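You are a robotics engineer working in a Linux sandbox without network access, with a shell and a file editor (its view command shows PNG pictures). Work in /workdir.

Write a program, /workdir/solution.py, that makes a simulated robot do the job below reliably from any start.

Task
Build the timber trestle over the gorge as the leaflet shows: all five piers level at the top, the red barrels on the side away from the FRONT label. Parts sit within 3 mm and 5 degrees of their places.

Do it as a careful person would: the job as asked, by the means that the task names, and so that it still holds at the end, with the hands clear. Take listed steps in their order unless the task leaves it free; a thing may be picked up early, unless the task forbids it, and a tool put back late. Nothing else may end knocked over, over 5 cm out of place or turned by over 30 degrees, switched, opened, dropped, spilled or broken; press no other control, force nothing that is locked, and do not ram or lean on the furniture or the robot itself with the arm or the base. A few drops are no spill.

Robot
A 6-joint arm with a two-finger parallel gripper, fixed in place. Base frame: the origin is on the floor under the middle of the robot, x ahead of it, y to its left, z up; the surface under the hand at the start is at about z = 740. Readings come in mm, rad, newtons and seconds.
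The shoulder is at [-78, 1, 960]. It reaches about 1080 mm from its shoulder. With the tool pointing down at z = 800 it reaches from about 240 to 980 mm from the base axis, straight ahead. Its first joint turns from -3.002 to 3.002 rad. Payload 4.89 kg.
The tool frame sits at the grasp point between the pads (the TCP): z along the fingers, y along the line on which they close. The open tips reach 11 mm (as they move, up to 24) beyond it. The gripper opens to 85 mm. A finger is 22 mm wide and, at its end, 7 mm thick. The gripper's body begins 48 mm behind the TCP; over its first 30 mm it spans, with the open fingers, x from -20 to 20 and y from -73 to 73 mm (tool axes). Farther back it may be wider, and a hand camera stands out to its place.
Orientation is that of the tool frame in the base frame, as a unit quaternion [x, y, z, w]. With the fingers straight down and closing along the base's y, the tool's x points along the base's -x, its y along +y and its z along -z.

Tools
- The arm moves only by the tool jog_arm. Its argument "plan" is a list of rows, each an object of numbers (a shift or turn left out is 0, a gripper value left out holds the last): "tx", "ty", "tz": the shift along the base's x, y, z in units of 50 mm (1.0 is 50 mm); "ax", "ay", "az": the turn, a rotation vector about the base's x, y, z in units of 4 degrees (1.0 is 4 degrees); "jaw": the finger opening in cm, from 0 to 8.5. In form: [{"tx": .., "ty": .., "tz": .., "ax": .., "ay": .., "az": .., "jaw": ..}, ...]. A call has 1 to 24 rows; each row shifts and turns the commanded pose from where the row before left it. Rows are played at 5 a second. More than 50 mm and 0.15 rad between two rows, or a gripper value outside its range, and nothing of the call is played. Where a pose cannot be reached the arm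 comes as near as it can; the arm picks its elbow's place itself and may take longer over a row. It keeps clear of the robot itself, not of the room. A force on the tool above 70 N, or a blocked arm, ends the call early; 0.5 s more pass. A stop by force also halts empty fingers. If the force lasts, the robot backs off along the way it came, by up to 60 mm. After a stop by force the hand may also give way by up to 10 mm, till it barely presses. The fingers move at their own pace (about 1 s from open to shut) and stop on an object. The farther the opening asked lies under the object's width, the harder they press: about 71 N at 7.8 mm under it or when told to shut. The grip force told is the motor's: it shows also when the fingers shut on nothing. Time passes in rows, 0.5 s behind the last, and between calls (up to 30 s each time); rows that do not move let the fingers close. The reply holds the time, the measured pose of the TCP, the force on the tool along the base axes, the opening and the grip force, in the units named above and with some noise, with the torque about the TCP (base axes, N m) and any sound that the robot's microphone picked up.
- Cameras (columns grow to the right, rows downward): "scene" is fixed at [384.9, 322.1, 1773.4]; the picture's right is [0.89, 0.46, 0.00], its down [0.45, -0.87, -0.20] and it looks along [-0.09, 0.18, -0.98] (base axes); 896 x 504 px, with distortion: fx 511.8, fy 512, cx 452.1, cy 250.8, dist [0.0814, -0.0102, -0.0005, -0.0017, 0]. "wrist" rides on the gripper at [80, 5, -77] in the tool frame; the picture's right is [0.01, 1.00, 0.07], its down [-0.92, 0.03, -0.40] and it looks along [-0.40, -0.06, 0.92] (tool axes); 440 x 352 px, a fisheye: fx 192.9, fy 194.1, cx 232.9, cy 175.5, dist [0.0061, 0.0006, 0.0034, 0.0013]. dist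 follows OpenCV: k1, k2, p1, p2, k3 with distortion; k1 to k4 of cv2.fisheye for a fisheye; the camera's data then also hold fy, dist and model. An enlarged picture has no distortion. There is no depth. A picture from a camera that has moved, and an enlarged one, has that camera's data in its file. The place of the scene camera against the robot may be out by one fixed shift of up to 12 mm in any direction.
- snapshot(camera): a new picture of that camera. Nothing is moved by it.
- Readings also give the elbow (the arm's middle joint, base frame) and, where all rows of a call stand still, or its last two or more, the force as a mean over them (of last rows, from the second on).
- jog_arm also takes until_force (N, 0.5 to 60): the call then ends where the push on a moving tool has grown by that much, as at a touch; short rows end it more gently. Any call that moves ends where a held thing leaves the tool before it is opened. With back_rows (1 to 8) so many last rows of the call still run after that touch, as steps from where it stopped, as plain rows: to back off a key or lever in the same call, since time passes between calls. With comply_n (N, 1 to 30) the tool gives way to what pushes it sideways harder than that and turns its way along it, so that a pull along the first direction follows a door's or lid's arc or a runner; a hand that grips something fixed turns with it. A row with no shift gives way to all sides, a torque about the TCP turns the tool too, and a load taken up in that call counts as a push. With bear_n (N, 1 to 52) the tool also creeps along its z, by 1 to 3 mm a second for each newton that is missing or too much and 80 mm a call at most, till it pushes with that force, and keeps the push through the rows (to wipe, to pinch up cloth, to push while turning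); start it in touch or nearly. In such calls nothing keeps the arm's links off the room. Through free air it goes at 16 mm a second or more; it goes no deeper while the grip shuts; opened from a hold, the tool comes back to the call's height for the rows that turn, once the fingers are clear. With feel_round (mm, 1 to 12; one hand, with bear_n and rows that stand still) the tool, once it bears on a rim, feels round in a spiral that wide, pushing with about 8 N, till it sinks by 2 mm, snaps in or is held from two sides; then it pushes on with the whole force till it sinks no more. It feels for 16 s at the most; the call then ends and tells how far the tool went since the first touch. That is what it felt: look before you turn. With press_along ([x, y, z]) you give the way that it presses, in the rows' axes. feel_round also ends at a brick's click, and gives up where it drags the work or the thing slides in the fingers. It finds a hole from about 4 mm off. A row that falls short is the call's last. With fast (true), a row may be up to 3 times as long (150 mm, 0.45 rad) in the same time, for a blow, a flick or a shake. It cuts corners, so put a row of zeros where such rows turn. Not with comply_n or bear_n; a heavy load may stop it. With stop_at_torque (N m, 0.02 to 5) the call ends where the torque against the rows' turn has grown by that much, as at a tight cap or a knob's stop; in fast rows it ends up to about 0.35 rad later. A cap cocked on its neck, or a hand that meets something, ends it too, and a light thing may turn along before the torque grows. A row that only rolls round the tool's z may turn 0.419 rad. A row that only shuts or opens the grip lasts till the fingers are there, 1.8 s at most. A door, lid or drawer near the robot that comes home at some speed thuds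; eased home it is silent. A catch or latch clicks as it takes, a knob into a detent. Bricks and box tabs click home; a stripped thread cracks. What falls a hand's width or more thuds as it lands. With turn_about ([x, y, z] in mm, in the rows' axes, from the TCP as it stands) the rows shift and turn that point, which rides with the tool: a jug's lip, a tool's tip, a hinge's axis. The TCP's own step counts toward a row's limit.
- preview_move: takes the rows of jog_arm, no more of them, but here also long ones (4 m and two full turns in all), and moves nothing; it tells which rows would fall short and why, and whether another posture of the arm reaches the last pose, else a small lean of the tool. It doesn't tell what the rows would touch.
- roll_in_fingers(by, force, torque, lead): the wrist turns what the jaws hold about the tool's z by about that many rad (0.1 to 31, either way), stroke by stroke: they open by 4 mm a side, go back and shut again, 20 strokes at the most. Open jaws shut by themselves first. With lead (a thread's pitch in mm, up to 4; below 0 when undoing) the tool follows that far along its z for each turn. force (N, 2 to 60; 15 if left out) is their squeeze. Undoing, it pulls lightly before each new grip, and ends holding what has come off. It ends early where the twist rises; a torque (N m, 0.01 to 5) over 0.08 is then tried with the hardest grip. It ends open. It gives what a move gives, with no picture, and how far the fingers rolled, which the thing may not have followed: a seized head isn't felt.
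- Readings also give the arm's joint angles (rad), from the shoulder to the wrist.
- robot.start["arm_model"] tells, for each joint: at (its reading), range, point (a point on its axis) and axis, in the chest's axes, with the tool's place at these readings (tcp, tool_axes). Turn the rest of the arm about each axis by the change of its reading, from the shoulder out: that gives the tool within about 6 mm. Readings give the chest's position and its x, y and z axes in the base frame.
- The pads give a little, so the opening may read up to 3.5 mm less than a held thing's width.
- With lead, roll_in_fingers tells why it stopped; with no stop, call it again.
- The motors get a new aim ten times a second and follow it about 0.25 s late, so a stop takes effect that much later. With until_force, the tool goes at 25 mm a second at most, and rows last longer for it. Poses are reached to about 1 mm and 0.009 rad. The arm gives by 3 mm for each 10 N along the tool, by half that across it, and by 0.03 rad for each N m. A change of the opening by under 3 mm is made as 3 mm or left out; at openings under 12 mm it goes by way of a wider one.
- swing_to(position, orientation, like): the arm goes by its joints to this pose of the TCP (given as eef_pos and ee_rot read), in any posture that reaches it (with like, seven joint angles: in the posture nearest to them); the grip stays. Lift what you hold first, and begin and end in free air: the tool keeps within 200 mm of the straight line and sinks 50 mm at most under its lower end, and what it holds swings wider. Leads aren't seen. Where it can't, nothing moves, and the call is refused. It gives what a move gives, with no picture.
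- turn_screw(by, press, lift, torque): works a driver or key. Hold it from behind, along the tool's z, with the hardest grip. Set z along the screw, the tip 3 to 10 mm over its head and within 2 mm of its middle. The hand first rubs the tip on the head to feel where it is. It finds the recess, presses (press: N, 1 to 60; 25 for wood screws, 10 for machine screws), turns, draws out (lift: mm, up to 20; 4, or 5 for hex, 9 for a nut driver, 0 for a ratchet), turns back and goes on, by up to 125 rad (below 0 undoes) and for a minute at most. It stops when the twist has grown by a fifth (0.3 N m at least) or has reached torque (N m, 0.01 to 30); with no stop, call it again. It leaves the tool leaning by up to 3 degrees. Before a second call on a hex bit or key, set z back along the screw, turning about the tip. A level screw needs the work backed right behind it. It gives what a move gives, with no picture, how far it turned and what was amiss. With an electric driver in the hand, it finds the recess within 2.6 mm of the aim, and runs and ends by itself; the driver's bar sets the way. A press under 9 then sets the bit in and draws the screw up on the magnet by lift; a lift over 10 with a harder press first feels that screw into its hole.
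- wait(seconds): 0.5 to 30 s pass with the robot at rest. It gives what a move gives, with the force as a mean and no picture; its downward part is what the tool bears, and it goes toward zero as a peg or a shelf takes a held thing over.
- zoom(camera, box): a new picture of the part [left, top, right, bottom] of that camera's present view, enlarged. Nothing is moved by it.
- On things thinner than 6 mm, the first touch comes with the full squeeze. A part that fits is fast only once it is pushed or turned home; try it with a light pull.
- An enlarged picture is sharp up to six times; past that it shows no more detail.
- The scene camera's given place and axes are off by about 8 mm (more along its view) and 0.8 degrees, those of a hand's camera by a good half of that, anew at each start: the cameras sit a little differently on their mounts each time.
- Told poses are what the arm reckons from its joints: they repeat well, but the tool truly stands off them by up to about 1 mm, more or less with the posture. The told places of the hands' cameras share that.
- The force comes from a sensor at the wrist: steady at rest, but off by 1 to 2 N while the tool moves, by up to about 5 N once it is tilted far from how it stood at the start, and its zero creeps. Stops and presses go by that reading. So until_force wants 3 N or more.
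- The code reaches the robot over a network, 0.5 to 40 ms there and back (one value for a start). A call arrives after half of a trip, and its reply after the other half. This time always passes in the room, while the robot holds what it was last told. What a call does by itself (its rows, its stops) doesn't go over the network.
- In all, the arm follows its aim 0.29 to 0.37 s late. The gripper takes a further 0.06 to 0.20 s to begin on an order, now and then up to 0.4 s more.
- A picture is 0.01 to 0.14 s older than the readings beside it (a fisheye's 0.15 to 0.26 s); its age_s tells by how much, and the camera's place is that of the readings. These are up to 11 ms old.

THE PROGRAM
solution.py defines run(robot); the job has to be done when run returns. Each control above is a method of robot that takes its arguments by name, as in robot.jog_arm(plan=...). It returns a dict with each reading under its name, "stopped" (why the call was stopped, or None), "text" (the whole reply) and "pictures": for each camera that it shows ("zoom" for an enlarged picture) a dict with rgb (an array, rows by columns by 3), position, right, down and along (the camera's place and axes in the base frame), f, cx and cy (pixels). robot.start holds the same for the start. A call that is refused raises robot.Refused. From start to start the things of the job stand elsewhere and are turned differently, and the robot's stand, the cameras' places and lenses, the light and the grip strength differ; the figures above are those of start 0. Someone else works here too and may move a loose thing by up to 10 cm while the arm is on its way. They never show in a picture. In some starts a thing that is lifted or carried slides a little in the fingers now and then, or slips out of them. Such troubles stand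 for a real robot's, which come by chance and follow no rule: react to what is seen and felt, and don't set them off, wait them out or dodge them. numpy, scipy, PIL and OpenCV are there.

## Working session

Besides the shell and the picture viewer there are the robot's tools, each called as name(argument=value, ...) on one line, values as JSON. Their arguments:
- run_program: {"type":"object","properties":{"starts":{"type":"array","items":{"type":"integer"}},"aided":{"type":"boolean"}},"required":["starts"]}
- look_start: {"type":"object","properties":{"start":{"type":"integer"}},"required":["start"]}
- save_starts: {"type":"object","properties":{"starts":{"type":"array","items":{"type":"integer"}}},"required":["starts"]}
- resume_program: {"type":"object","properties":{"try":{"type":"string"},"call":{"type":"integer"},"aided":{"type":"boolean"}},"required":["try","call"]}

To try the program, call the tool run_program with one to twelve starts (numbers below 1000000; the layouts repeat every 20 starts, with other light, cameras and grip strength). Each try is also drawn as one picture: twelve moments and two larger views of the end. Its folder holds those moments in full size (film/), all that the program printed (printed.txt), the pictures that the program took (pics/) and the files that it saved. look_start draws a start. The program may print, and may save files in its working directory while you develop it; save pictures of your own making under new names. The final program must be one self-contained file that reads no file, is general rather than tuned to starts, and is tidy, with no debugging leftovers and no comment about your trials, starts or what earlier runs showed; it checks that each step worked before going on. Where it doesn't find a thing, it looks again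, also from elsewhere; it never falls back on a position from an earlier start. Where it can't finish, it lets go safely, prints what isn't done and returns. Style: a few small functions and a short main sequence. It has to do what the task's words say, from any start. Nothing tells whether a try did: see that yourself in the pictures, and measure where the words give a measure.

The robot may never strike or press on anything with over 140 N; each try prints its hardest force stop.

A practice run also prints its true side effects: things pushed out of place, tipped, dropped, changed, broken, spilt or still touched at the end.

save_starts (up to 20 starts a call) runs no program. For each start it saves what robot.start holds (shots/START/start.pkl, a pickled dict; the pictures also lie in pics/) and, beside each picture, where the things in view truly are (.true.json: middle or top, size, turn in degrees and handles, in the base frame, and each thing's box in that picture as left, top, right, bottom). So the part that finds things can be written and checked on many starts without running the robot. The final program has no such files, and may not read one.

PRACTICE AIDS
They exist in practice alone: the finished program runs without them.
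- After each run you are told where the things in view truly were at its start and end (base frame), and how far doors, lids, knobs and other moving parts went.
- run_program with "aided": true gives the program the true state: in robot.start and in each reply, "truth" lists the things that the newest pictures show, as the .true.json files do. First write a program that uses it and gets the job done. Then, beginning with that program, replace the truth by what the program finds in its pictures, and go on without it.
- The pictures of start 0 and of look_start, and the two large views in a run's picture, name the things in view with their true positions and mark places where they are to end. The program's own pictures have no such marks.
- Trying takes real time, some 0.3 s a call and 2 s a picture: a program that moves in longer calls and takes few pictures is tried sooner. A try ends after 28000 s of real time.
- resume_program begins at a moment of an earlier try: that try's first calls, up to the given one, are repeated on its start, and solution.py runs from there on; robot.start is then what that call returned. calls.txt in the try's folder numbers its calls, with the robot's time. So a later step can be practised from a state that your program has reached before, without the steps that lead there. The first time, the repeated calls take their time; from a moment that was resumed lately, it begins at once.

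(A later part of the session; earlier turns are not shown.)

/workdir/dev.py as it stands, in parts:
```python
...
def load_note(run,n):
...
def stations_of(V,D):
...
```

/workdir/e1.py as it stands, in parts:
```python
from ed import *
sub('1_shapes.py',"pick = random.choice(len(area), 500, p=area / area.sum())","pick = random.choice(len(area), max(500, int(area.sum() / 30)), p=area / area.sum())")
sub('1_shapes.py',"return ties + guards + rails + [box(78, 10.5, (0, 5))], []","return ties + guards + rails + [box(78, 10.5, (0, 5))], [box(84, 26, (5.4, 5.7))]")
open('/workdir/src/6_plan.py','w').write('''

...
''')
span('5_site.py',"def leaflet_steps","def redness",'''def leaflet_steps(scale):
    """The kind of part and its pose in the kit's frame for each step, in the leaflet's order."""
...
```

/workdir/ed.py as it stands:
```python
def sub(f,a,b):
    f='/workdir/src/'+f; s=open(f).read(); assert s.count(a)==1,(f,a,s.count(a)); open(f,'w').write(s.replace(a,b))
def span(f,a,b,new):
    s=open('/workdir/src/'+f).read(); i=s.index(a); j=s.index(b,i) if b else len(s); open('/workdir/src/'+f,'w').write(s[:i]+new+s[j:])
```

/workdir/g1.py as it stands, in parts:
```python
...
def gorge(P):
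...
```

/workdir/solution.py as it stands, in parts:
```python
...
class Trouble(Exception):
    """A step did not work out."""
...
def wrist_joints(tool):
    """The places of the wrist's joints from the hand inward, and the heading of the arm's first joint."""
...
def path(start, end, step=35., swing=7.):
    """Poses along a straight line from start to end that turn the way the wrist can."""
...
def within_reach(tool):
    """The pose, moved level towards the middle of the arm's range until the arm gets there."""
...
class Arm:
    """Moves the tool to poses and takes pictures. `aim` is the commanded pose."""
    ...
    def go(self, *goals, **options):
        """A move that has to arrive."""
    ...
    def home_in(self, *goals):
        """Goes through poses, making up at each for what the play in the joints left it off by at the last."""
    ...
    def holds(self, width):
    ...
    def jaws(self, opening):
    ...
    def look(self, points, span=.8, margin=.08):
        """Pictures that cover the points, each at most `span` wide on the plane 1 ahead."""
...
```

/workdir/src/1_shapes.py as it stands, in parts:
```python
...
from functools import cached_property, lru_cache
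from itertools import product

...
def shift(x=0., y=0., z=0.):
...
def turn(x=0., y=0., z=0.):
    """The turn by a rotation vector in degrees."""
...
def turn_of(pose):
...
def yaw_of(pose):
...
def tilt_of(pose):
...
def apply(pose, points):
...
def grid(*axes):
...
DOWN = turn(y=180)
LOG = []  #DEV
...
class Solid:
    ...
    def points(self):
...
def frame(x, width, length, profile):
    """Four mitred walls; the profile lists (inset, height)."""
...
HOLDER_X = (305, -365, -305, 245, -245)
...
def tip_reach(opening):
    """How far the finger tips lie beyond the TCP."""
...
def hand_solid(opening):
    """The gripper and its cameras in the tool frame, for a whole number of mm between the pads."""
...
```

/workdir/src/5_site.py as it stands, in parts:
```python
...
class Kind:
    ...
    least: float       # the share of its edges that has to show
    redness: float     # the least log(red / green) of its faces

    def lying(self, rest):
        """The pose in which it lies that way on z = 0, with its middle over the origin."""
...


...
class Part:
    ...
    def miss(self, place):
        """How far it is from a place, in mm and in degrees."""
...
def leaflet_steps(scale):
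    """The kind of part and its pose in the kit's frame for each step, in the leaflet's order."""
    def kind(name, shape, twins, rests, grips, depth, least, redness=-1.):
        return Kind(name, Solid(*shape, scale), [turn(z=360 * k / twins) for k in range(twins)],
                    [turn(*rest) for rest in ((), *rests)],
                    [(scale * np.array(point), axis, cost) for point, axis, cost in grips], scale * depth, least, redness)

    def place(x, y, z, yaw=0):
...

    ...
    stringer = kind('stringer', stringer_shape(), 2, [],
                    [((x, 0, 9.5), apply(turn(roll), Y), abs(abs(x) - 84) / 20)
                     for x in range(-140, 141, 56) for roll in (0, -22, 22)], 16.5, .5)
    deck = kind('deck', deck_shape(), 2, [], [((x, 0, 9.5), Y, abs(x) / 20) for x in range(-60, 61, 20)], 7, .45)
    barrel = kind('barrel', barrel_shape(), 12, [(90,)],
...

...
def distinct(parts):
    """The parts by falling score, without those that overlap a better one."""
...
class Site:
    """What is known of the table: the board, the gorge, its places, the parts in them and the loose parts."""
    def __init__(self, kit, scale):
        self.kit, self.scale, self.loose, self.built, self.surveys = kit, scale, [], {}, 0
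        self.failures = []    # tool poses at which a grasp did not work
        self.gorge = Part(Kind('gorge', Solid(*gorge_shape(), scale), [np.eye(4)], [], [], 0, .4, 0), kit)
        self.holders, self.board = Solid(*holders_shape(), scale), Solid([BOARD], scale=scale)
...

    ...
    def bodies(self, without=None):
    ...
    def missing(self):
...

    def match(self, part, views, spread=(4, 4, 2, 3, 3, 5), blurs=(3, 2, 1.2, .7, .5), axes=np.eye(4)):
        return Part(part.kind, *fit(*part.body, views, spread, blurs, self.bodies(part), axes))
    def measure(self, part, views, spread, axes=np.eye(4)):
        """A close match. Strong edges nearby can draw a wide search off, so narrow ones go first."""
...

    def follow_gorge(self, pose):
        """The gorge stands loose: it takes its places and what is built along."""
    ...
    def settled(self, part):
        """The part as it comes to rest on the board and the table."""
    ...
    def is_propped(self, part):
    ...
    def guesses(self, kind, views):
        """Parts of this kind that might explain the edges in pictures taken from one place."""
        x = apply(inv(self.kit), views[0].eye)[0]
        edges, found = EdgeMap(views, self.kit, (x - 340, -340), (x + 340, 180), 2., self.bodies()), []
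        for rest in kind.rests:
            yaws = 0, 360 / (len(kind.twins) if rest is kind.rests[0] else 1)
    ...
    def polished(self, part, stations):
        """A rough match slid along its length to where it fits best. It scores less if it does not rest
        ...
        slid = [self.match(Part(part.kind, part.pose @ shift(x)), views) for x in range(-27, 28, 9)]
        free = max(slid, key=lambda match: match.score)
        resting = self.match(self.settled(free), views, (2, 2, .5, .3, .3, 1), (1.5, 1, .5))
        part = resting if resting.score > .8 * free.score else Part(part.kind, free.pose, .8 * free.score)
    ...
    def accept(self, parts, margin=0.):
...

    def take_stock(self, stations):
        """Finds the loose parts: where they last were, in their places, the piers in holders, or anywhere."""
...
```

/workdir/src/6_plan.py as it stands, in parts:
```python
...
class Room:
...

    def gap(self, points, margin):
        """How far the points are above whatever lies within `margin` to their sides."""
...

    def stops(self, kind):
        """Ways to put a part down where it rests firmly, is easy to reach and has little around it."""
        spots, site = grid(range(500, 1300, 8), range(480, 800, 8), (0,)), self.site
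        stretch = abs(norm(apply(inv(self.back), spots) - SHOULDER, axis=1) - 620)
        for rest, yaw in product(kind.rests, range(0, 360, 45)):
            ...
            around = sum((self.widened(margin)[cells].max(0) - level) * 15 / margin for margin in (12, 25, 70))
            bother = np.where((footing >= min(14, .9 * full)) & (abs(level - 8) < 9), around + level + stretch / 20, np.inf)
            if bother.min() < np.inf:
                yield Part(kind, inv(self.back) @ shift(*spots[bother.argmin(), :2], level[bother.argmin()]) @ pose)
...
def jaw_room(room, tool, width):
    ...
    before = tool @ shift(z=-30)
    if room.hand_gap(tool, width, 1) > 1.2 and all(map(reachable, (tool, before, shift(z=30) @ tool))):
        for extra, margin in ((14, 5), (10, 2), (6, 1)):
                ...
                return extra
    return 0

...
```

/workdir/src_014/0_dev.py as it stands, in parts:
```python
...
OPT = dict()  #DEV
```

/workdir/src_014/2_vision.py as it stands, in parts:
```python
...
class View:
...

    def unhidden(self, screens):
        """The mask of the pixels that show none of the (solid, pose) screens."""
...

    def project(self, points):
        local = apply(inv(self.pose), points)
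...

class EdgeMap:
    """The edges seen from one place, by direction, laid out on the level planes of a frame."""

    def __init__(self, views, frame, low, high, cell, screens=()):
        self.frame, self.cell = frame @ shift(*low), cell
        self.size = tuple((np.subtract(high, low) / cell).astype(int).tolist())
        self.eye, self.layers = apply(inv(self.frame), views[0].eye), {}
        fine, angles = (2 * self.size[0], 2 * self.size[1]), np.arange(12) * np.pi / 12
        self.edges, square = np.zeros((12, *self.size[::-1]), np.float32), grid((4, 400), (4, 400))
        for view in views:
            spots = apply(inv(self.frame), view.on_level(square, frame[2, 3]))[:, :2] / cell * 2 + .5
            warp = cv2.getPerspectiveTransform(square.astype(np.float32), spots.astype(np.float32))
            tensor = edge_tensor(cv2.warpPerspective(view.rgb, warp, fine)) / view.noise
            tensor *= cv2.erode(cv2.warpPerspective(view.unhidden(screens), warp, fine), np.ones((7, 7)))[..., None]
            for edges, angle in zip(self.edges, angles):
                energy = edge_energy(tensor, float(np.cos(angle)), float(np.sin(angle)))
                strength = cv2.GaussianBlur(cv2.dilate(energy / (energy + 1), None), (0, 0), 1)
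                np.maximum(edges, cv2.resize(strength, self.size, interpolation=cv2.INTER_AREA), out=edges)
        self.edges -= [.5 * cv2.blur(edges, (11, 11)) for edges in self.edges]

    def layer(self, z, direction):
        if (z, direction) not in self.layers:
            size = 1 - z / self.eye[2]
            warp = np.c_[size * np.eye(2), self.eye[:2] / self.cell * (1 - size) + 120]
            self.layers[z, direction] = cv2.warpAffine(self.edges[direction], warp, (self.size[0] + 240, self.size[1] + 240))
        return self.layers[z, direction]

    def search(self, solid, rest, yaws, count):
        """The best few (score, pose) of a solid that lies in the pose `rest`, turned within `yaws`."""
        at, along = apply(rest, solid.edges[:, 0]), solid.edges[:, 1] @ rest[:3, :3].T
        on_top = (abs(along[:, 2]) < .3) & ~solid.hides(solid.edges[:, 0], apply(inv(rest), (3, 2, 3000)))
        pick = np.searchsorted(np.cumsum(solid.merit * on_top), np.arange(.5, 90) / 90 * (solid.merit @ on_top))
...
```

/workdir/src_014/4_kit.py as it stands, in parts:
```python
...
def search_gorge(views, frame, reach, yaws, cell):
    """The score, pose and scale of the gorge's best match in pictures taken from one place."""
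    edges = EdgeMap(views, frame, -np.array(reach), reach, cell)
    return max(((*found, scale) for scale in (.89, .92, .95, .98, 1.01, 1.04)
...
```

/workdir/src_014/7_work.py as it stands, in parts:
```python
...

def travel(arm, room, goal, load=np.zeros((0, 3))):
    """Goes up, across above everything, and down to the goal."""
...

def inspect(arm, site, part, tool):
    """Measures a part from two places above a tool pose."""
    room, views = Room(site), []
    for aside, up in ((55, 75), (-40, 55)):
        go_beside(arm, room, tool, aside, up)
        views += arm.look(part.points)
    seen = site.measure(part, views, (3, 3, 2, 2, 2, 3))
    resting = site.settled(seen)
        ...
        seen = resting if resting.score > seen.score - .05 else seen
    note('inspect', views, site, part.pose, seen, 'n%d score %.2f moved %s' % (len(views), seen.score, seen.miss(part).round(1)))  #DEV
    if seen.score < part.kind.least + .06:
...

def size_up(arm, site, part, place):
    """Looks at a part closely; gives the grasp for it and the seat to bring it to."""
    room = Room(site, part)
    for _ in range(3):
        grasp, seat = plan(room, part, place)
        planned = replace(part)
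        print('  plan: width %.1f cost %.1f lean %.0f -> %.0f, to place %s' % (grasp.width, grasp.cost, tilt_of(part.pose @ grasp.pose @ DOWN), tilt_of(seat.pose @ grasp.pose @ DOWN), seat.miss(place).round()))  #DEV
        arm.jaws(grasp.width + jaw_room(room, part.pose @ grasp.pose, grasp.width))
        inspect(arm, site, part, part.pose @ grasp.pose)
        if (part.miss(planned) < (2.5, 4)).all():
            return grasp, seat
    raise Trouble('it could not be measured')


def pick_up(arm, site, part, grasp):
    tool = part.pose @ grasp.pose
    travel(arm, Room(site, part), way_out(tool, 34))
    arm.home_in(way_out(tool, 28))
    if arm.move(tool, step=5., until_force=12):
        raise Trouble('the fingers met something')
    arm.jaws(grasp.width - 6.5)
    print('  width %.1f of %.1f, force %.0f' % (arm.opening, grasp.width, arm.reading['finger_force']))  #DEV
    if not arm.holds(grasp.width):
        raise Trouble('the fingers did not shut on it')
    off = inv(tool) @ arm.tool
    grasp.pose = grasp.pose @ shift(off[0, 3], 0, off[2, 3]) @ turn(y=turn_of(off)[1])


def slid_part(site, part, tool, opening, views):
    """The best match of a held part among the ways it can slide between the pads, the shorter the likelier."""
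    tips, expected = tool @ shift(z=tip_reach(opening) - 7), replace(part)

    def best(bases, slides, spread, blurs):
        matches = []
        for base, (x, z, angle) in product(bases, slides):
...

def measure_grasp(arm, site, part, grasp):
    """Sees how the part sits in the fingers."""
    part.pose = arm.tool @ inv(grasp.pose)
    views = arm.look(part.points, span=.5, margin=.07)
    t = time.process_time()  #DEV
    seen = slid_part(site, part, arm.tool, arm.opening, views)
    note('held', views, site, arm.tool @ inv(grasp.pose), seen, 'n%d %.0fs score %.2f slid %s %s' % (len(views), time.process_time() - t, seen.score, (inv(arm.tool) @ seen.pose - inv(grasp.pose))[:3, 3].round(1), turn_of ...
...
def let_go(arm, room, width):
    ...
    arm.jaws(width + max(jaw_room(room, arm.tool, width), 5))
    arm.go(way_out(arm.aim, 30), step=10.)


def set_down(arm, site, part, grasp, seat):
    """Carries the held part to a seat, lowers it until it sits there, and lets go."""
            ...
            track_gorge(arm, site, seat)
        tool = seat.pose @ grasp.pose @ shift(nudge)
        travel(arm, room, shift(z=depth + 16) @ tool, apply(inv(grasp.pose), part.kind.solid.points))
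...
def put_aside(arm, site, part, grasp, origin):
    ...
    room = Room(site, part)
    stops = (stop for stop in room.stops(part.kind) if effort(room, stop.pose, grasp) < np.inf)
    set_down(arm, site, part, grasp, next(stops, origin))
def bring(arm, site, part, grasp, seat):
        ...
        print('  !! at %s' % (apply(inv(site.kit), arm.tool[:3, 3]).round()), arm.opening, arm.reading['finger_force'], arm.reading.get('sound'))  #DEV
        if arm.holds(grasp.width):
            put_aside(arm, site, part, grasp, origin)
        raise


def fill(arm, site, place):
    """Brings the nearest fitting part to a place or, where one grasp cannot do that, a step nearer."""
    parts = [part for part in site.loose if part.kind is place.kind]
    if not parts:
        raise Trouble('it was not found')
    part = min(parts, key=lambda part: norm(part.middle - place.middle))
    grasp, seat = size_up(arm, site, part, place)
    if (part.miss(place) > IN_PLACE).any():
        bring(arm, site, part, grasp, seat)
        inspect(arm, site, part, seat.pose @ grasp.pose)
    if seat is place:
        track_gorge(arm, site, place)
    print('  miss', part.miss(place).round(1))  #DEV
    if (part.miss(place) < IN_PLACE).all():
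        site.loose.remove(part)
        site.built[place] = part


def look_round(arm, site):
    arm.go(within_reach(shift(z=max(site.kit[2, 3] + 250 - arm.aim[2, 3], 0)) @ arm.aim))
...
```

```bash
cd /workdir && cat > e2.py <<'E'
from ed import *
sub('6_plan.py',"""        spots, site = grid(range(500, 1300, 8), range(480, 800, 8), (0,)), self.site
""","""        site = self.site
        spots = apply(self.back @ site.kit, site.scale * grid(range(-380, 381, 8), range(-198, 80, 8), (0,)))
""")
sub('6_plan.py',"""            bother = np.where((footing >= min(14, .9 * full)) & (abs(level - 8) < 9), around + level + stretch / 20, np.inf)
""","""            firm = (footing >= min(14, .9 * full)) & (abs(level - 8) < 9)
            bother = np.where(firm, around + level * z.max() / 10 + stretch / 20, np.inf)
""")
span('6_plan.py',"    def gap(self","    def stops",'''    def gaps(self, points, margin):
        """How far the points are above whatever lies within `margin` to their sides."""
        x, y, z = apply(self.back, points).T
        return z - self.widened(margin)[x.round().clip(0, 1799).astype(int), y.round().clip(0, 1199).astype(int)]

    def hand_gap(self, tool, opening, margin, load=NO_LOAD):
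        joints = (wrist_joints(tool)[0][:, None] + BALL).reshape(-1, 3)
        return self.gaps(np.vstack([apply(tool, hand_solid(round(opening)).points), apply(tool, load), joints]), margin).min()

''')
span('6_plan.py',"    if room.hand_gap(tool, width, 1)","    return 0",'''    if room.hand_gap(tool, width, 1) > .5 and all(map(reachable, (tool, before, shift(z=30) @ tool))):
        for extra, margin, gap in ((14, 5, 1.5), (10, 2, 1), (6, 1, 0)):
            if width + extra < 85 and all(room.hand_gap(pose, width + extra, margin) > gap for pose in (tool, before)):
                return extra
''')
sub('5_site.py',"abs(abs(x) - 84) / 20)\n                     for x in range(-140, 141, 56) for roll in (0, -22, 22)]","abs(abs(x) - 84) / 20)\n                     for x in range(-140, 141, 56) for roll in (0, -15, 15, -24, 24)]")

# vision
sub('2_vision.py',"    def unhidden(self, screens):","    def unhidden(self, screens=()):")
sub('2_vision.py',"    def project(self, points):",'''    def unexplained(self, bodies):
        """The mask of the pixels that show neither the hand nor an edge of the (solid, pose) bodies."""
        mask = self.unhidden()
        for solid, pose in bodies:
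            rows = solid.edges[self.outline(solid, pose, bodies)]
            strokes = self.project(apply(pose, rows[:, :1] + [[-2], [2]] * rows[:, 1:2]))
            cv2.polylines(mask, list(strokes.round().astype(np.int32)), False, 0)
        return mask

    def redder(self, least):
        """The mask of the pixels near a colour with at least this log(red / green)."""
        red, green, _ = cv2.blur(self.rgb, (3, 3)).transpose(2, 0, 1) + 5.
        return cv2.dilate((np.log(red / green) > least).astype(np.uint8), np.ones((17, 17)))

    def project(self, points):''')
span('2_vision.py',"class EdgeMap:","    def search",'''class EdgeMap:
    """The edges in the pictures of some stations, by direction, laid out on the level planes of a frame."""

    def __init__(self, stations, frame, low, high, cell, mask=View.unhidden):
        self.frame, self.cell, self.mask, self.layers = frame @ shift(*low), cell, mask, {}
        self.size = tuple((np.subtract(high, low) / cell).astype(int).tolist())
        self.stations = [(apply(inv(self.frame), views[0].eye), self.ground_edges(views)) for views in stations]

    def ground_edges(self, views):
        fine, angles = (2 * self.size[0], 2 * self.size[1]), np.arange(12) * np.pi / 12
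        ground, square = np.zeros((12, *self.size[::-1]), np.float32), grid((4, 400), (4, 400))
        for view in views:
            spots = apply(inv(self.frame), view.on_level(square, self.frame[2, 3]))[:, :2] / self.cell * 2 + .5
            warp = cv2.getPerspectiveTransform(square.astype(np.float32), spots.astype(np.float32))
            tensor = edge_tensor(cv2.warpPerspective(view.rgb, warp, fine)) / view.noise
            tensor *= cv2.erode(cv2.warpPerspective(self.mask(view), warp, fine), np.ones((5, 5)))[..., None]
            for edges, angle in zip(ground, angles):
                energy = edge_energy(tensor, float(np.cos(angle)), float(np.sin(angle)))
                strength = cv2.GaussianBlur(cv2.dilate(energy / (energy + 1), None), (0, 0), 1)
                np.maximum(edges, cv2.resize(strength, self.size, interpolation=cv2.INTER_AREA), out=edges)
        return [edges - .5 * cv2.blur(edges, (11, 11)) for edges in ground]

    def layer(self, z, direction):
        if (z, direction) not in self.layers:
            warps = [np.c_[(1 - z / eye[2]) * np.eye(2), eye[:2] / self.cell * z / eye[2] + 120] for eye, _ in self.stations]
            self.layers[z, direction] = np.mean([cv2.warpAffine(ground[direction], warp, np.add(self.size, 240))
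                                                 for warp, (_, ground) in zip(warps, self.stations)], 0)
        return self.layers[z, direction]

''')
sub('2_vision.py',"cv2.warpPerspective(view.rgb, warp, fine))","cv2.warpPerspective(view.rgb, warp, fine, borderMode=cv2.BORDER_REPLICATE))")
sub('2_vision.py',"(abs(along[:, 2]) < .3)","(abs(along[:, 2]) < .62)")
sub('4_kit.py',"EdgeMap(views, frame,","EdgeMap([views], frame,")
sub('5_site.py',"""        edges, found = EdgeMap(views, self.kit, (x - 340, -340), (x + 340, 180), 2., self.bodies()), []
""","""        edges, found = EdgeMap([views], self.kit, (x - 340, -340), (x + 340, 180), 2.,
                               lambda view: view.unhidden(self.bodies()) * view.redder(kind.redness)), []
""")
span('5_site.py',"    def take_stock",None,'''    def recall(self, views):
        """Looks for the parts where they last were, in the empty places and, for piers, in the holders.
        Gives the matches."""
        last, self.loose = self.loose, []
        last += [place for place in self.places if place not in self.built]
        last += [Part(kind, self.kit @ shift(x * self.scale) @ turn(z=yaw))
                 for kind in self.missing() if 'pier' in kind.name for x in HOLDER_X for yaw in (0, 180)]
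        likely = [self.match(part, views, (1, 1, .7, .5, 1, 1), (1.5, 1, .5)) for part in last]
        self.accept(likely, .06)
        return likely

    def lying_parts(self, kind, stations):
        """Parts of this kind that might lie on the board or the table."""
        views = sum(stations, [])
        rough = distinct(self.match(guess, views) for station in stations for guess in self.guesses(kind, station))
        return [self.polished(part, stations) for part in rough[:6]]
''')
sub('5_site.py',"""        self.failures = []    # tool poses at which a grasp did not work
""","""        self.failures = []     # the tool poses at which a grasp did not work
        self.handled = None    # the part that was last reached for
""")
open('/workdir/src/8_main.py','w').write('''

# ---------------------------------------------------------------- taking stock

def tumbles(kind):
    """Poses on z = 0 that tip a part in all clearly different ways."""
    corners, kept = kind.solid.corners - kind.solid.middle, []
    for rest in (*kind.rests, *(turn(*tip) for tip in sorted(grid(*[range(-180, 180, 6)] * 2), key=norm))):
        heights = np.array([apply(rest @ twin, corners)[:, 2] for twin in kind.twins])
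        if not kept or abs(heights[:, None] - kept).max(2).min() > min(18, kind.solid.radius / 2):
            kept.append(heights[0])
            yield kind.lying(rest)


def tumbled_parts(site, kind, stations, spot):
    """Parts of this kind that might lie in any way on top of other things near a spot in the kit's frame."""
    def best(parts, slack, count):
        gaps = ((part, room.gaps(part.points, 1)) for part in sorted(parts, key=lambda part: -part.score))
        return islice((part for part, gap in gaps if gap.min() < slack and np.median(gap) > -slack), count)

    room, views, reach = Room(site), sum(stations, []), 140 + kind.solid.radius
    edges = EdgeMap(stations, site.kit, spot[:2] - reach, spot[:2] + reach, 2.5,
                    lambda view: view.unexplained(site.bodies()) * view.redder(kind.redness))
    found = [Part(kind, pose, score) for rest, level in product(tumbles(kind), range(0, 115, 16))
             for score, pose in edges.search(kind.solid, shift(z=level) @ rest, (0, 360), 3)]
    rough = [site.match(part, views, (5, 5, 8, 12, 12, 6), (4, 3, 2, 1.2)) for part in best(found, 14, 30)]
    LOG.append((found, rough))  #DEV
    return list(best([site.match(part, views) for part in best(rough, 8, 8)], 4, 3))


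def look_closer(arm, site, spot):
    """Pictures from four stations around a spot in the kit's frame."""
    stations, area = [], spot * (1, 1, 0) + grid(range(-160, 161, 20), range(-160, 161, 20), (0, 60))
    for x, y, lean in ((-80, -10, 0), (-70, 130, -15), (80, 120, -15), (70, 0, 0)):
        arm.go(station(site.kit, spot[0] + x, min(spot[1] + y, 90), 260, 90, lean))
        stations.append(arm.look(apply(site.kit, area), span=.7, margin=.05))
    return stations


def refind_gorge(arm, site, views):
    seen = site.measure(site.gorge, views, (4, 4, .3, .01, .01, 1))
    print('  gorge in survey %.2f' % seen.score, seen.miss(site.gorge).round(1))  #DEV
    if seen.score < .3:
        pose, _, score = measure_gorge(arm, site.gorge.pose)
        seen = Part(seen.kind, pose, score)
    if seen.score < .3:
        raise Trouble('the gorge was not found')
    site.follow_gorge(seen.pose)


def take_stock(arm, site):
    """Looks over the whole table for the gorge and all parts."""
    arm.go(within_reach(shift(z=max(site.kit[2, 3] + 250 - arm.aim[2, 3], 0)) @ arm.aim))
    stations = survey(arm, site.kit, site.surveys)
    site.surveys += 1
    note('survey', sum(stations, []), site, None, None, '', sizes=[len(s) for s in stations])  #DEV
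    refind_gorge(arm, site, sum(stations, []))
    likely, close = site.recall(sum(stations, [])), None
    if site.missing() and site.handled:
        spot = apply(inv(site.kit), site.handled.middle)
        close = look_closer(arm, site, spot)
        note('close', sum(close, []), site, None, None, str(spot.round()), sizes=[len(s) for s in close], spot=spot)  #DEV
    for kind in sorted(site.missing(), key=lambda kind: -len(kind.solid.edges)):
        tumbled = tumbled_parts(site, kind, close, spot) if close else []
        site.accept([part for part in likely if part.kind is kind] + site.lying_parts(kind, stations) + tumbled)
    print('missing', [k.name for k in site.missing()], [(p.kind.name, apply(inv(site.kit), p.middle).round().tolist(), round(tilt_of(p.pose)), round(float(p.score), 2)) for p in site.loose if p not in likely])  #DEV


# ---------------------------------------------------------------- the job

TRIES_PER_PLACE = 9


def build(arm, site):
    """Fills the places in the leaflet's order, and takes stock anew after any trouble."""
    tries = Counter()
    take_stock(arm, site)
    while empty := [place for place in site.places if place not in site.built]:
        place = empty[0]
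        tries[place] += 1
        if tries[place] > OPT.get('tries', 99): raise Trouble('gave up')  #DEV
        if tries[place] > TRIES_PER_PLACE:
            raise Trouble(f'the {place.kind.name} could not be placed')
        print(place.kind.name, 'call', arm.calls, 't %.0f' % (time.time() - T0))  #DEV
        try:
            fill(arm, site, place)
        except Trouble as trouble:
            print(f'{place.kind.name}: {trouble}')
            TROUBLES.append('%s: %s @%d' % (place.kind.name, str(trouble)[:45], arm.calls))  #DEV
            withdraw(arm)
            take_stock(arm, site)


def run(robot):
    arm, site = Arm(robot), None
    dev_start(robot)  #DEV
    try:
        site = Site(*find_kit(arm))
        build(arm, site)
        print('The trestle is built.')
    except Trouble as trouble:
        undone = [place.kind.name for place in site.places if place not in site.built] if site else ['all parts']
        print(f'Stopped, as {trouble}. Not placed: {", ".join(undone)}.')
    arm.move(within_reach(shift(z=150) @ arm.aim))
    stations = survey(arm, site.kit, 0); note('final', sum(stations, []), site, None, None, '', sizes=[len(s) for s in stations])  #DEV
    arm.move(station(site.kit, -200, -300, 320, 90, 0))  #DEV
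    print(' ' * 2500, 'BUILT', len(site.built), TROUBLES, 't %.0f' % (time.time() - T0))  #DEV
''')
span('7_work.py',"def look_round",None,'')
sub('1_shapes.py',"import product","import islice, product")
span('7_work.py',"def travel","def inspect",'''def travel(arm, room, goal, load=NO_LOAD):
    """Goes up, across above everything, and down to the goal."""
    for height in np.arange(0, 420, 15) + min(arm.aim[2, 3], goal[2, 3]):
        ends = [within_reach(shift(z=max(height - pose[2, 3], 0)) @ pose) for pose in (arm.aim, goal)]
        if all(room.hand_gap(pose, arm.opening, 12, load) > 12 for pose in path(*ends, step=20.)):
            break
    if len(load): dev_drop(arm, room.site, ends)  #DEV
    arm.go(*ends, goal, step=25. if len(load) else 35.)


def go_beside(arm, room, tool, aside, up, load=NO_LOAD):
    """Goes to a free place above a tool pose and along its closing line, counted towards the front."""
    side = np.sign((apply(room.site.kit, (0, -300, 0)) - tool[:3, 3]) @ tool[:3, 1] + .01)
    pose = within_reach(shift(z=up) @ tool @ shift(y=aside * side))
    travel(arm, room, within_reach(shift(z=max(15 - room.hand_gap(pose, arm.opening, 12, load), 0)) @ pose), load)


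def track_place(arm, site, place):
    """Measures what a place lies on: the gorge around it or, for a barrel, the pier's platform."""
    if place in site.carriers:
        below, offset = site.carriers[place]
        base, reach, spread = site.built[below], 22, (1, 1, .3, .2, .7, .3)
    else:
        base, reach, spread = site.gorge, place.kind.solid.radius + 60, (2, 2, .5, .01, .01, .5)
    near = norm((base.points - place.middle) * (1, 1, base is not site.gorge), axis=1) < reach
    views = arm.look(base.points[near], span=1., margin=.03)
    seen = site.measure(base, views, spread, base.pose)
    note('gorge', views, site, base.pose, seen, 'n%d score %.2f off %s %.2f' % (len(views), seen.score, (apply(seen.pose @ inv(base.pose), place.middle) - place.middle).round(1), yaw_of(seen.pose @ inv(base.pose))))  #DEV
    if seen.score < seen.kind.least:
        raise Trouble(f'the {base.kind.name} is not where it was')
    if base is site.gorge:
        site.follow_gorge(seen.pose)
    else:
        place.pose = seen.pose @ offset


''')
sub('7_work.py',"""    room, views = Room(site), []
""","""    room, views = Room(site), []
    tool = tool @ shift(max(apply(inv(tool), part.points)[:, 0].max() - 100, 0))
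""")
span('7_work.py',"def size_up","def slid_part",'''def size_up(arm, site, part, place):
    """Looks at a part closely, and gives the plan for it."""
    room = Room(site, part)
    for _ in range(3):
        move = plan(room, part, place)
        if not move.grasp:
            inspect(arm, site, part, station(site.kit, *apply(inv(site.kit), part.middle), 90, 0))
            if (move := plan(room, part, place)).grasp is None:
                raise Trouble('the hand cannot get at it')
        part.pose, tool = move.start.pose, move.start.pose @ move.grasp.pose
        print('  plan: width %.1f cost %.1f at %s lean %.0f -> %.0f, to place %s' % (move.grasp.width, move.grasp.cost, apply(move.grasp.pose, (0, 0, tip_reach(move.grasp.width))).round(), tilt_of(tool @ DOWN), tilt_of(move.seat.pose @ move.grasp.pose @ DOWN), move.seat.miss(place).round()))  #DEV
        arm.jaws(move.grasp.width + jaw_room(room, tool, move.grasp.width))
        inspect(arm, site, part, tool)
        if (part.miss(move.start) < (2.5, 4)).all():
            return move
    raise Trouble('it could not be measured')


def pick_up(arm, site, part, grasp):
    tool = part.pose @ grasp.pose
    travel(arm, Room(site), tool @ shift(z=-34))
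    arm.home_in(tool @ shift(z=-28))
    site.failures.append(tool)
    if arm.move(tool, step=5., until_force=12) and norm((arm.tool - tool)[:3, 3]) > 2.5:
        raise Trouble('the fingers met something')
    arm.jaws(grasp.width - 6.5)
    print('  width %.1f of %.1f, force %.0f' % (arm.opening, grasp.width, arm.reading['finger_force']))  #DEV
    if not arm.holds(grasp.width):
        raise Trouble('the fingers did not shut on it')
    off = inv(site.failures.pop()) @ arm.tool
    grasp.pose = grasp.pose @ shift(off[0, 3], 0, off[2, 3]) @ turn(y=turn_of(off)[1])


''')
sub('7_work.py',"""    arm.go(way_out(arm.aim, 30), step=10.)


def set_down""","""    arm.go(arm.aim @ shift(z=-30), step=10.)


def withdraw(arm):
    \"\"\"Opens a little and backs out of wherever the fingers are.\"\"\"
    arm.jaws(arm.opening + 8)
    arm.move(within_reach(arm.aim @ shift(z=-30)), step=10.)


def set_down""")
sub('7_work.py',"""        arm.go(way_out(arm.aim, 30), step=10.)
        load =""","""        arm.go(shift(z=30) @ arm.aim, step=10.)
        load =""")
sub('7_work.py',"""        measure_grasp(arm, site, part, grasp)
        if in_bridge:
            track_gorge(arm, site, seat)""","""        if grasp.square:
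            measure_grasp(arm, site, part, grasp)
        if in_bridge:
            track_place(arm, site, seat)""")
sub('7_work.py',"tool = seat.pose @ grasp.pose @ shift(nudge)","tool = shift(*nudge * np.cross((seat.pose @ grasp.pose)[:3, 1], Z)) @ seat.pose @ grasp.pose")
sub('7_work.py',"if effort(room, stop.pose, grasp) < np.inf)","if tilt_of(stop.pose @ grasp.pose @ DOWN) < 66\n             and jaw_room(room, stop.pose @ grasp.pose, grasp.width))")
sub('7_work.py',"""        if arm.holds(grasp.width):
            put_aside(arm, site, part, grasp, origin)
""","""        part.pose = arm.tool @ inv(grasp.pose)
        if arm.holds(grasp.width):
            put_aside(arm, site, part, grasp, origin)
""")
span('7_work.py',"def fill",None,'''def fill(arm, site, place):
    """Brings a fitting part to a place or, where one grasp cannot do that, a step nearer.
    One that is on the gorge already goes first, and then the one that is easiest to take."""
    parts = [part for part in site.loose if part.kind is place.kind]
    parts = [part for part in parts if (abs(apply(inv(site.gorge.pose), part.middle)[:2]) < (200, 60)).all()] or parts
    if not parts:
        raise Trouble('it was not found')
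    part = site.handled = min(parts, key=lambda part: plan(Room(site, part), part, place).effort + part.miss(place)[0] / 100)
    move = size_up(arm, site, part, place)
    if (part.miss(place) > IN_PLACE).any():
        bring(arm, site, part, move.grasp, move.seat)
        inspect(arm, site, part, move.seat.pose @ move.grasp.pose)
    if move.seat is place and place not in site.carriers:
        track_place(arm, site, place)
    print('  miss', part.miss(place).round(1))  #DEV
    if (part.miss(place) < IN_PLACE).all():
        site.loose.remove(part)
        site.built[place] = part
''')
open('/workdir/src/0_dev.py','a').write('''TROUBLES, DROPS, RNG = [], set(), []  #DEV
def dev_start(robot):  #DEV
    RNG.append(np.random.default_rng(int(robot.start['pictures']['wrist']['rgb'].sum()) // 20000 + OPT.get('seed', 0)))  #DEV
    for group in OPT.get('drop', ()): DROPS.add(int(RNG[0].choice(group)))  #DEV
def dev_drop(arm, site, ends):  #DEV
    if len(site.built) in DROPS:  #DEV
        DROPS.remove(len(site.built)); way = path(*ends, step=10.)  #DEV
        arm.go(ends[0], way[int(RNG[0].uniform(.1, .9) * len(way))], step=25.); arm.jaws(85); arm.jaws(0)  #DEV
        raise Trouble('practice drop')  #DEV
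''')
E
python3 e2.py && cat > opt.sh <<'E'
#!/bin/bash
sed -i "s/^OPT = .*/OPT = dict($1)  #DEV/" /workdir/src/0_dev.py; /workdir/build.sh
E
chmod +x opt.sh; ./opt.sh "drop=[(0,3,4,5,6)], tries=5"; grep -n "way_out\|track_gorge\|\.gap(" solution.py; cat t5.py
```

```text
1343 solution.py
from dev import *
from itertools import groupby
import os
OPT.update(eval(os.environ.get('OPT','{}')))
def truth_of(n): return [t for t in pickle.load(open(f'data/s{n%20}.pkl','rb'))['truth'] if 'centre' in t]
def ok(p,truth):
    nm=p.kind.name.split(); c=[t for t in truth if all(w in t['name'].split() for w in nm)]
    t=min(c,key=lambda t:norm((p.middle-t['centre'])[:2]))
    return norm((p.middle-t['centre'])[:2])<6 and abs(tilt_of(p.pose)-t['tilt'])<12
for a in sys.argv[1:]:
    if '_' in a:
        V,site,_,D=load_note(a,1); st=stations_of(V,D); truth=truth_of(int(a.split('start')[1]))
    else:
        site,V,S,truth=load(int(a)); st=[list(g) for _,g in groupby(S,key=lambda v:tuple(v.told[:2,3].round(-1)))]
    t=time.time(); LOG.clear(); site.take_stock(st)
    s='%s %.0fs '%(a[-7:],time.time()-t)
    for nm in('pier','deck','stringer','abutment','barrel'):
        P=[p for p in LOG if nm in p.kind.name]
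        s+=' %s %s/%2.0f'%(nm[:4],' '.join('%2.0f'%(100*x) for x in sorted(p.score for p in P if ok(p,truth))[:2]),100*max([p.score for p in P if not ok(p,truth)],default=0))
    print(s,[k.name for k in site.missing()],[p.kind.name for p in site.loose if not ok(p,truth)],flush=True)
    if '_' not in a: pickle.dump((site.kit,site.scale,[(p.kind.name,p.pose) for p in site.loose]),open(f'data/q{a}.pkl','wb'))
```

```bash
cd /workdir && export OMP_NUM_THREADS=1 OPENBLAS_NUM_THREADS=1; python3 - <<'E'
s=open('t5.py').read().replace("site.take_stock(st)","stock(site,st)"); open('t5.py','w').write(s)
open('dev.py','a').write('''
def stock(site,st):
    likely=site.recall(sum(st,[]))
    for kind in sorted(site.missing(), key=lambda kind: -len(kind.solid.edges)):
        site.accept([part for part in likely if part.kind is kind] + site.lying_parts(kind, st))
def desc(site,p): return '%s %s t%.0f %.2f'%(p.kind.name,apply(inv(site.kit),p.middle).round().astype(int),tilt_of(p.pose),p.score)
''')
E
cat > t13.py <<'E'
from dev import *
for run,n,spot,name in (('014_start23',14,(-90,-122,0),'abutment'),('014_start22',4,(-134,1,0),'tallest pier')):
    V,site,_,D=load_note(run,n); st=stations_of(V,D); kind=[p.kind for p in site.places if p.kind.name==name][0]
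    site.loose=[p for p in site.loose if tilt_of(p.pose)<30]; spot=np.array(spot,float)
    st=sorted(st,key=lambda s:norm(apply(inv(site.kit),s[0].eye)-spot))[:3]
    t=time.time(); R=tumbled_parts(site,kind,st,spot); print('%.0fs'%(time.time()-t),[desc(site,p) for p in R])
    found,rough=LOG[-1]; print([desc(site,p) for p in sorted(found,key=lambda p:-p.score)[:3]]); print([round(p.score,2).item() for p in rough])
print({p.kind.name:len(list(tumbles(p.kind))) for p in site.places})
E
python3 t13.py & python3 t5.py 3 7 014_start25; wait
```

```text
16s ['abutment [ -73 -104   20] t79 0.54', 'abutment [ -73 -104   19] t100 0.47', 'abutment [ -73 -121   17] t100 0.42']
['abutment [ -17 -119   16] t132 0.48', 'abutment [   1 -121   16] t132 0.48', 'abutment [ -77 -119   16] t132 0.48']
[0.29, 0.28, 0.45, 0.3, 0.4, 0.23, 0.25, 0.17, 0.24, 0.26, 0.11, 0.56, 0.23, 0.21, 0.22, 0.44, 0.57, 0.37, 0.23, 0.17, 0.24, 0.29, 0.19, 0.45, 0.2, 0.43, 0.43, 0.23, 0.44, 0.46]
22s ['tallest pier [-90 111  45] t148 0.29', 'tallest pier [-89 115  39] t114 0.27', 'tallest pier [-100 -141   22] t87 0.23']
['tallest pier [-106  112   35] t102 0.34', 'tallest pier [-121  109   35] t102 0.34', 'tallest pier [  9 124  35] t102 0.32']
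[0.36, 0.33, 0.4, 0.31, 0.35, 0.37, 0.39, 0.31, 0.22, 0.25, 0.19, 0.39, 0.32, 0.26, 0.19, 0.29, 0.24, 0.3, 0.34, 0.28, 0.35, 0.39, 0.25, 0.39, 0.44, 0.33, 0.37, 0.31, 0.3, 0.24]
{'tallest pier': 27, 'abutment': 32, 'medium pier': 49, 'tall pier': 56, 'shortest pier': 13, 'short pier': 16, 'stringer': 17, 'deck': 32, 'barrel': 5}
3 45s  pier 39 43/28 deck 63/56 stri 66 67/48 abut 56 57/25 barr 76 88/ 0 [] ['deck']
7 40s  pier 44 44/36 deck 63 69/ 0 stri 69 71/43 abut 60 60/29 barr 81 91/ 0 [] []
start25 40s  pier 37 38/28 deck 57 63/ 0 stri 57 66/46 abut 54 54/34 barr 67 78/ 0 [] []
```

```bash
cd /workdir && export OMP_NUM_THREADS=1 OPENBLAS_NUM_THREADS=1; cat > t14.py <<'E'
from dev import *
from itertools import groupby
site,V,S,truth=load(3); st=[list(g) for _,g in groupby(S,key=lambda v:tuple(v.told[:2,3].round(-1)))]
site.recall(S); kind=site.places[9].kind
print([apply(inv(site.kit),t['centre']).round() for t in truth if 'deck' in t['name']])
rough = distinct(site.match(guess, S) for station in st for guess in site.guesses(kind, station))
for p in rough[:3]:
    print(desc(site,p)); print('   ',[desc(site,site.match(Part(p.kind,p.pose@shift(x)),S))[5:] for x in range(-27,28,9)]); print('   ',desc(site,site.polished(p,st)))
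E
python3 t14.py
```

```text
[array([-406., -168.,    5.]), array([377., -51.,   7.])]
deck [377 -51   6] t1 0.63
    ['[364 -70   6] t1 0.48', '[369 -63   6] t1 0.50', '[375 -55   6] t1 0.57', '[377 -51   6] t1 0.62', '[383 -44   6] t1 0.58', '[388 -36   6] t1 0.54', '[393 -29   6] t1 0.49']
    deck [377 -51   6] t0 0.63
deck [-405 -163    4] t11 0.57
    ['[-412 -190    3] t11 0.51', '[-410 -181    3] t11 0.54', '[-407 -172    4] t11 0.59', '[-405 -163    4] t11 0.57', '[-403 -159    5] t11 0.59', '[-399 -146    6] t11 0.52', '[-397 -137    6] t11 0.48']
    deck [-403 -159    5] t12 0.56
deck [ 80 -86   6] t4 0.17
    ['[ 54 -87   7] t7 0.17', '[ 64 -86   7] t8 0.17', '[ 74 -86   7] t8 0.18', '[ 80 -85   7] t8 0.17', '[ 90 -85   7] t7 0.16', '[ 99 -85   7] t7 0.15', '[110 -84   7] t7 0.15']
    deck [ 75 -87   6] t0 0.17
```

```bash
cd /workdir && export OMP_NUM_THREADS=1 OPENBLAS_NUM_THREADS=1; cat > e3.py <<'E'
from ed import *
span('5_site.py',"    def match(self","    def follow_gorge",'''    def match(self, part, views, spread=(4, 4, 2, 3, 3, 5), blurs=(3, 2, 1.2, .7, .5), axes=np.eye(4), start=None):
        start = part.pose if start is None else start
        return Part(part.kind, *fit(part.kind.solid, start, views, spread, blurs, self.bodies(part), axes))

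    def measure(self, part, views, spread, axes=np.eye(4), start=None):
        """A close match. Strong edges nearby can draw a wide search off, so narrow ones go first."""
        blurs = (2.5, 1.5, 1, .6, .4, .3, .3)
        matches = [self.match(part, views, spread, blurs[first:], axes, start) for first in (4, 2, 0)]
        return max(matches, key=lambda match: match.score - .015 * matches.index(match))

    def among_mimics(self, part, seen, views, blurs):
        """A match of a part, or a better one in a pose that looks much the same."""
        others = [self.match(part, views, (2, 2, 1, 1, 1, 1), blurs, start=seen.pose @ mimic) for mimic in part.kind.mimics]
        if others: print('  mimics %.2f' % seen.score, *('%.2f' % other.score for other in others)) if part in self.loose else 0  #DEV
        return max([seen, *others], key=lambda match: match.score + .01 * (match is seen))

''')
sub('5_site.py',"""        free = max(slid, key=lambda match: match.score)
""","""        free = self.among_mimics(part, max(slid, key=lambda match: match.score), views, (2, 1.2, .7, .5))
""")
sub('5_site.py',"""    redness: float     # the least log(red / green) of its faces
""","""    redness: float     # the least log(red / green) of its faces
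    mimics: list       # the moves after which it looks much the same
""")
sub('5_site.py',"depth, least, redness=-1.):","depth, least, redness=-1., mimics=()):")
sub('5_site.py',"for point, axis, cost in grips], scale * depth, least, redness)","for point, axis, cost in grips],\n                    scale * depth, least, redness, mimics)")
sub('5_site.py',"-24, 24)], 16.5, .5)","-24, 24)], 16.5, .5,\n                    mimics=[shift(x) for x in (-10, -5, 5, 10)])")
sub('5_site.py',"range(-60, 61, 20)], 7, .45)","range(-60, 61, 20)], 7, .45,\n                mimics=[place(k * 84 / 18, 0, 0) for k in (-2, -1, 1, 2)])")
sub('5_site.py',"[], [], 0, .4, 0), kit)","[], [], 0, .4, 0, []), kit)")
span('7_work.py',"    seen = site.measure(part, views, (3, 3, 2","    note('inspect'",'''    seen = site.among_mimics(part, site.measure(part, views, (3, 3, 2, 2, 2, 3)), views, (1.5, 1, .6, .4, .3, .3))
    if not site.is_propped(seen):
        resting = site.measure(part, views, (2, 2, 1, .1, .1, 2), start=site.settled(seen).pose)
        seen = resting if resting.score > seen.score - .05 else seen
''')
span('7_work.py',"    tips, expected = ","def measure_grasp",'''    tips = tool @ shift(z=tip_reach(opening) - 7)

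    def best(bases, slides, spread, blurs):
        matches = [site.match(part, views, spread, blurs, tool, tips @ shift(x, 0, z) @ turn(y=angle) @ inv(tips) @ base.pose)
                   for base, (x, z, angle) in product(bases, slides)]
        return max(matches, key=lambda match: match.score - .02 * np.log1p(match.miss(part).sum() / 2))

    rough = best([part], grid((-6, 0, 6), (-4, 0, 4, 8), (-16, -8, 0, 8, 16)), (3, .2, 2, .2, 4, .2), (2, 1.2, .7, .4))
    return best([part, rough], grid((-1.5, 0, 1.5), (-1.5, 0, 1.5), (-1, 0, 1)), (1.5, .4, 1.5, .5, 1, .4), (.8, .5, .3, .3))


''')
sub('8_main.py',"""    edges = EdgeMap(stations, site.kit, spot[:2] - reach, spot[:2] + reach, 2.5,""","""    edges = EdgeMap(stations, site.kit, spot[:2] - reach, np.minimum(spot[:2] + reach, (np.inf, 130)), 2.5,""")
E
python3 e3.py; ./opt.sh "drop=[(0,3,4,5,6)], tries=5"; python3 t5.py 3
```

```text
1349 solution.py
3 46s  pier 39 43/28 deck 63 64/ 0 stri 66 67/48 abut 56 57/25 barr 76 88/ 0 [] []
```

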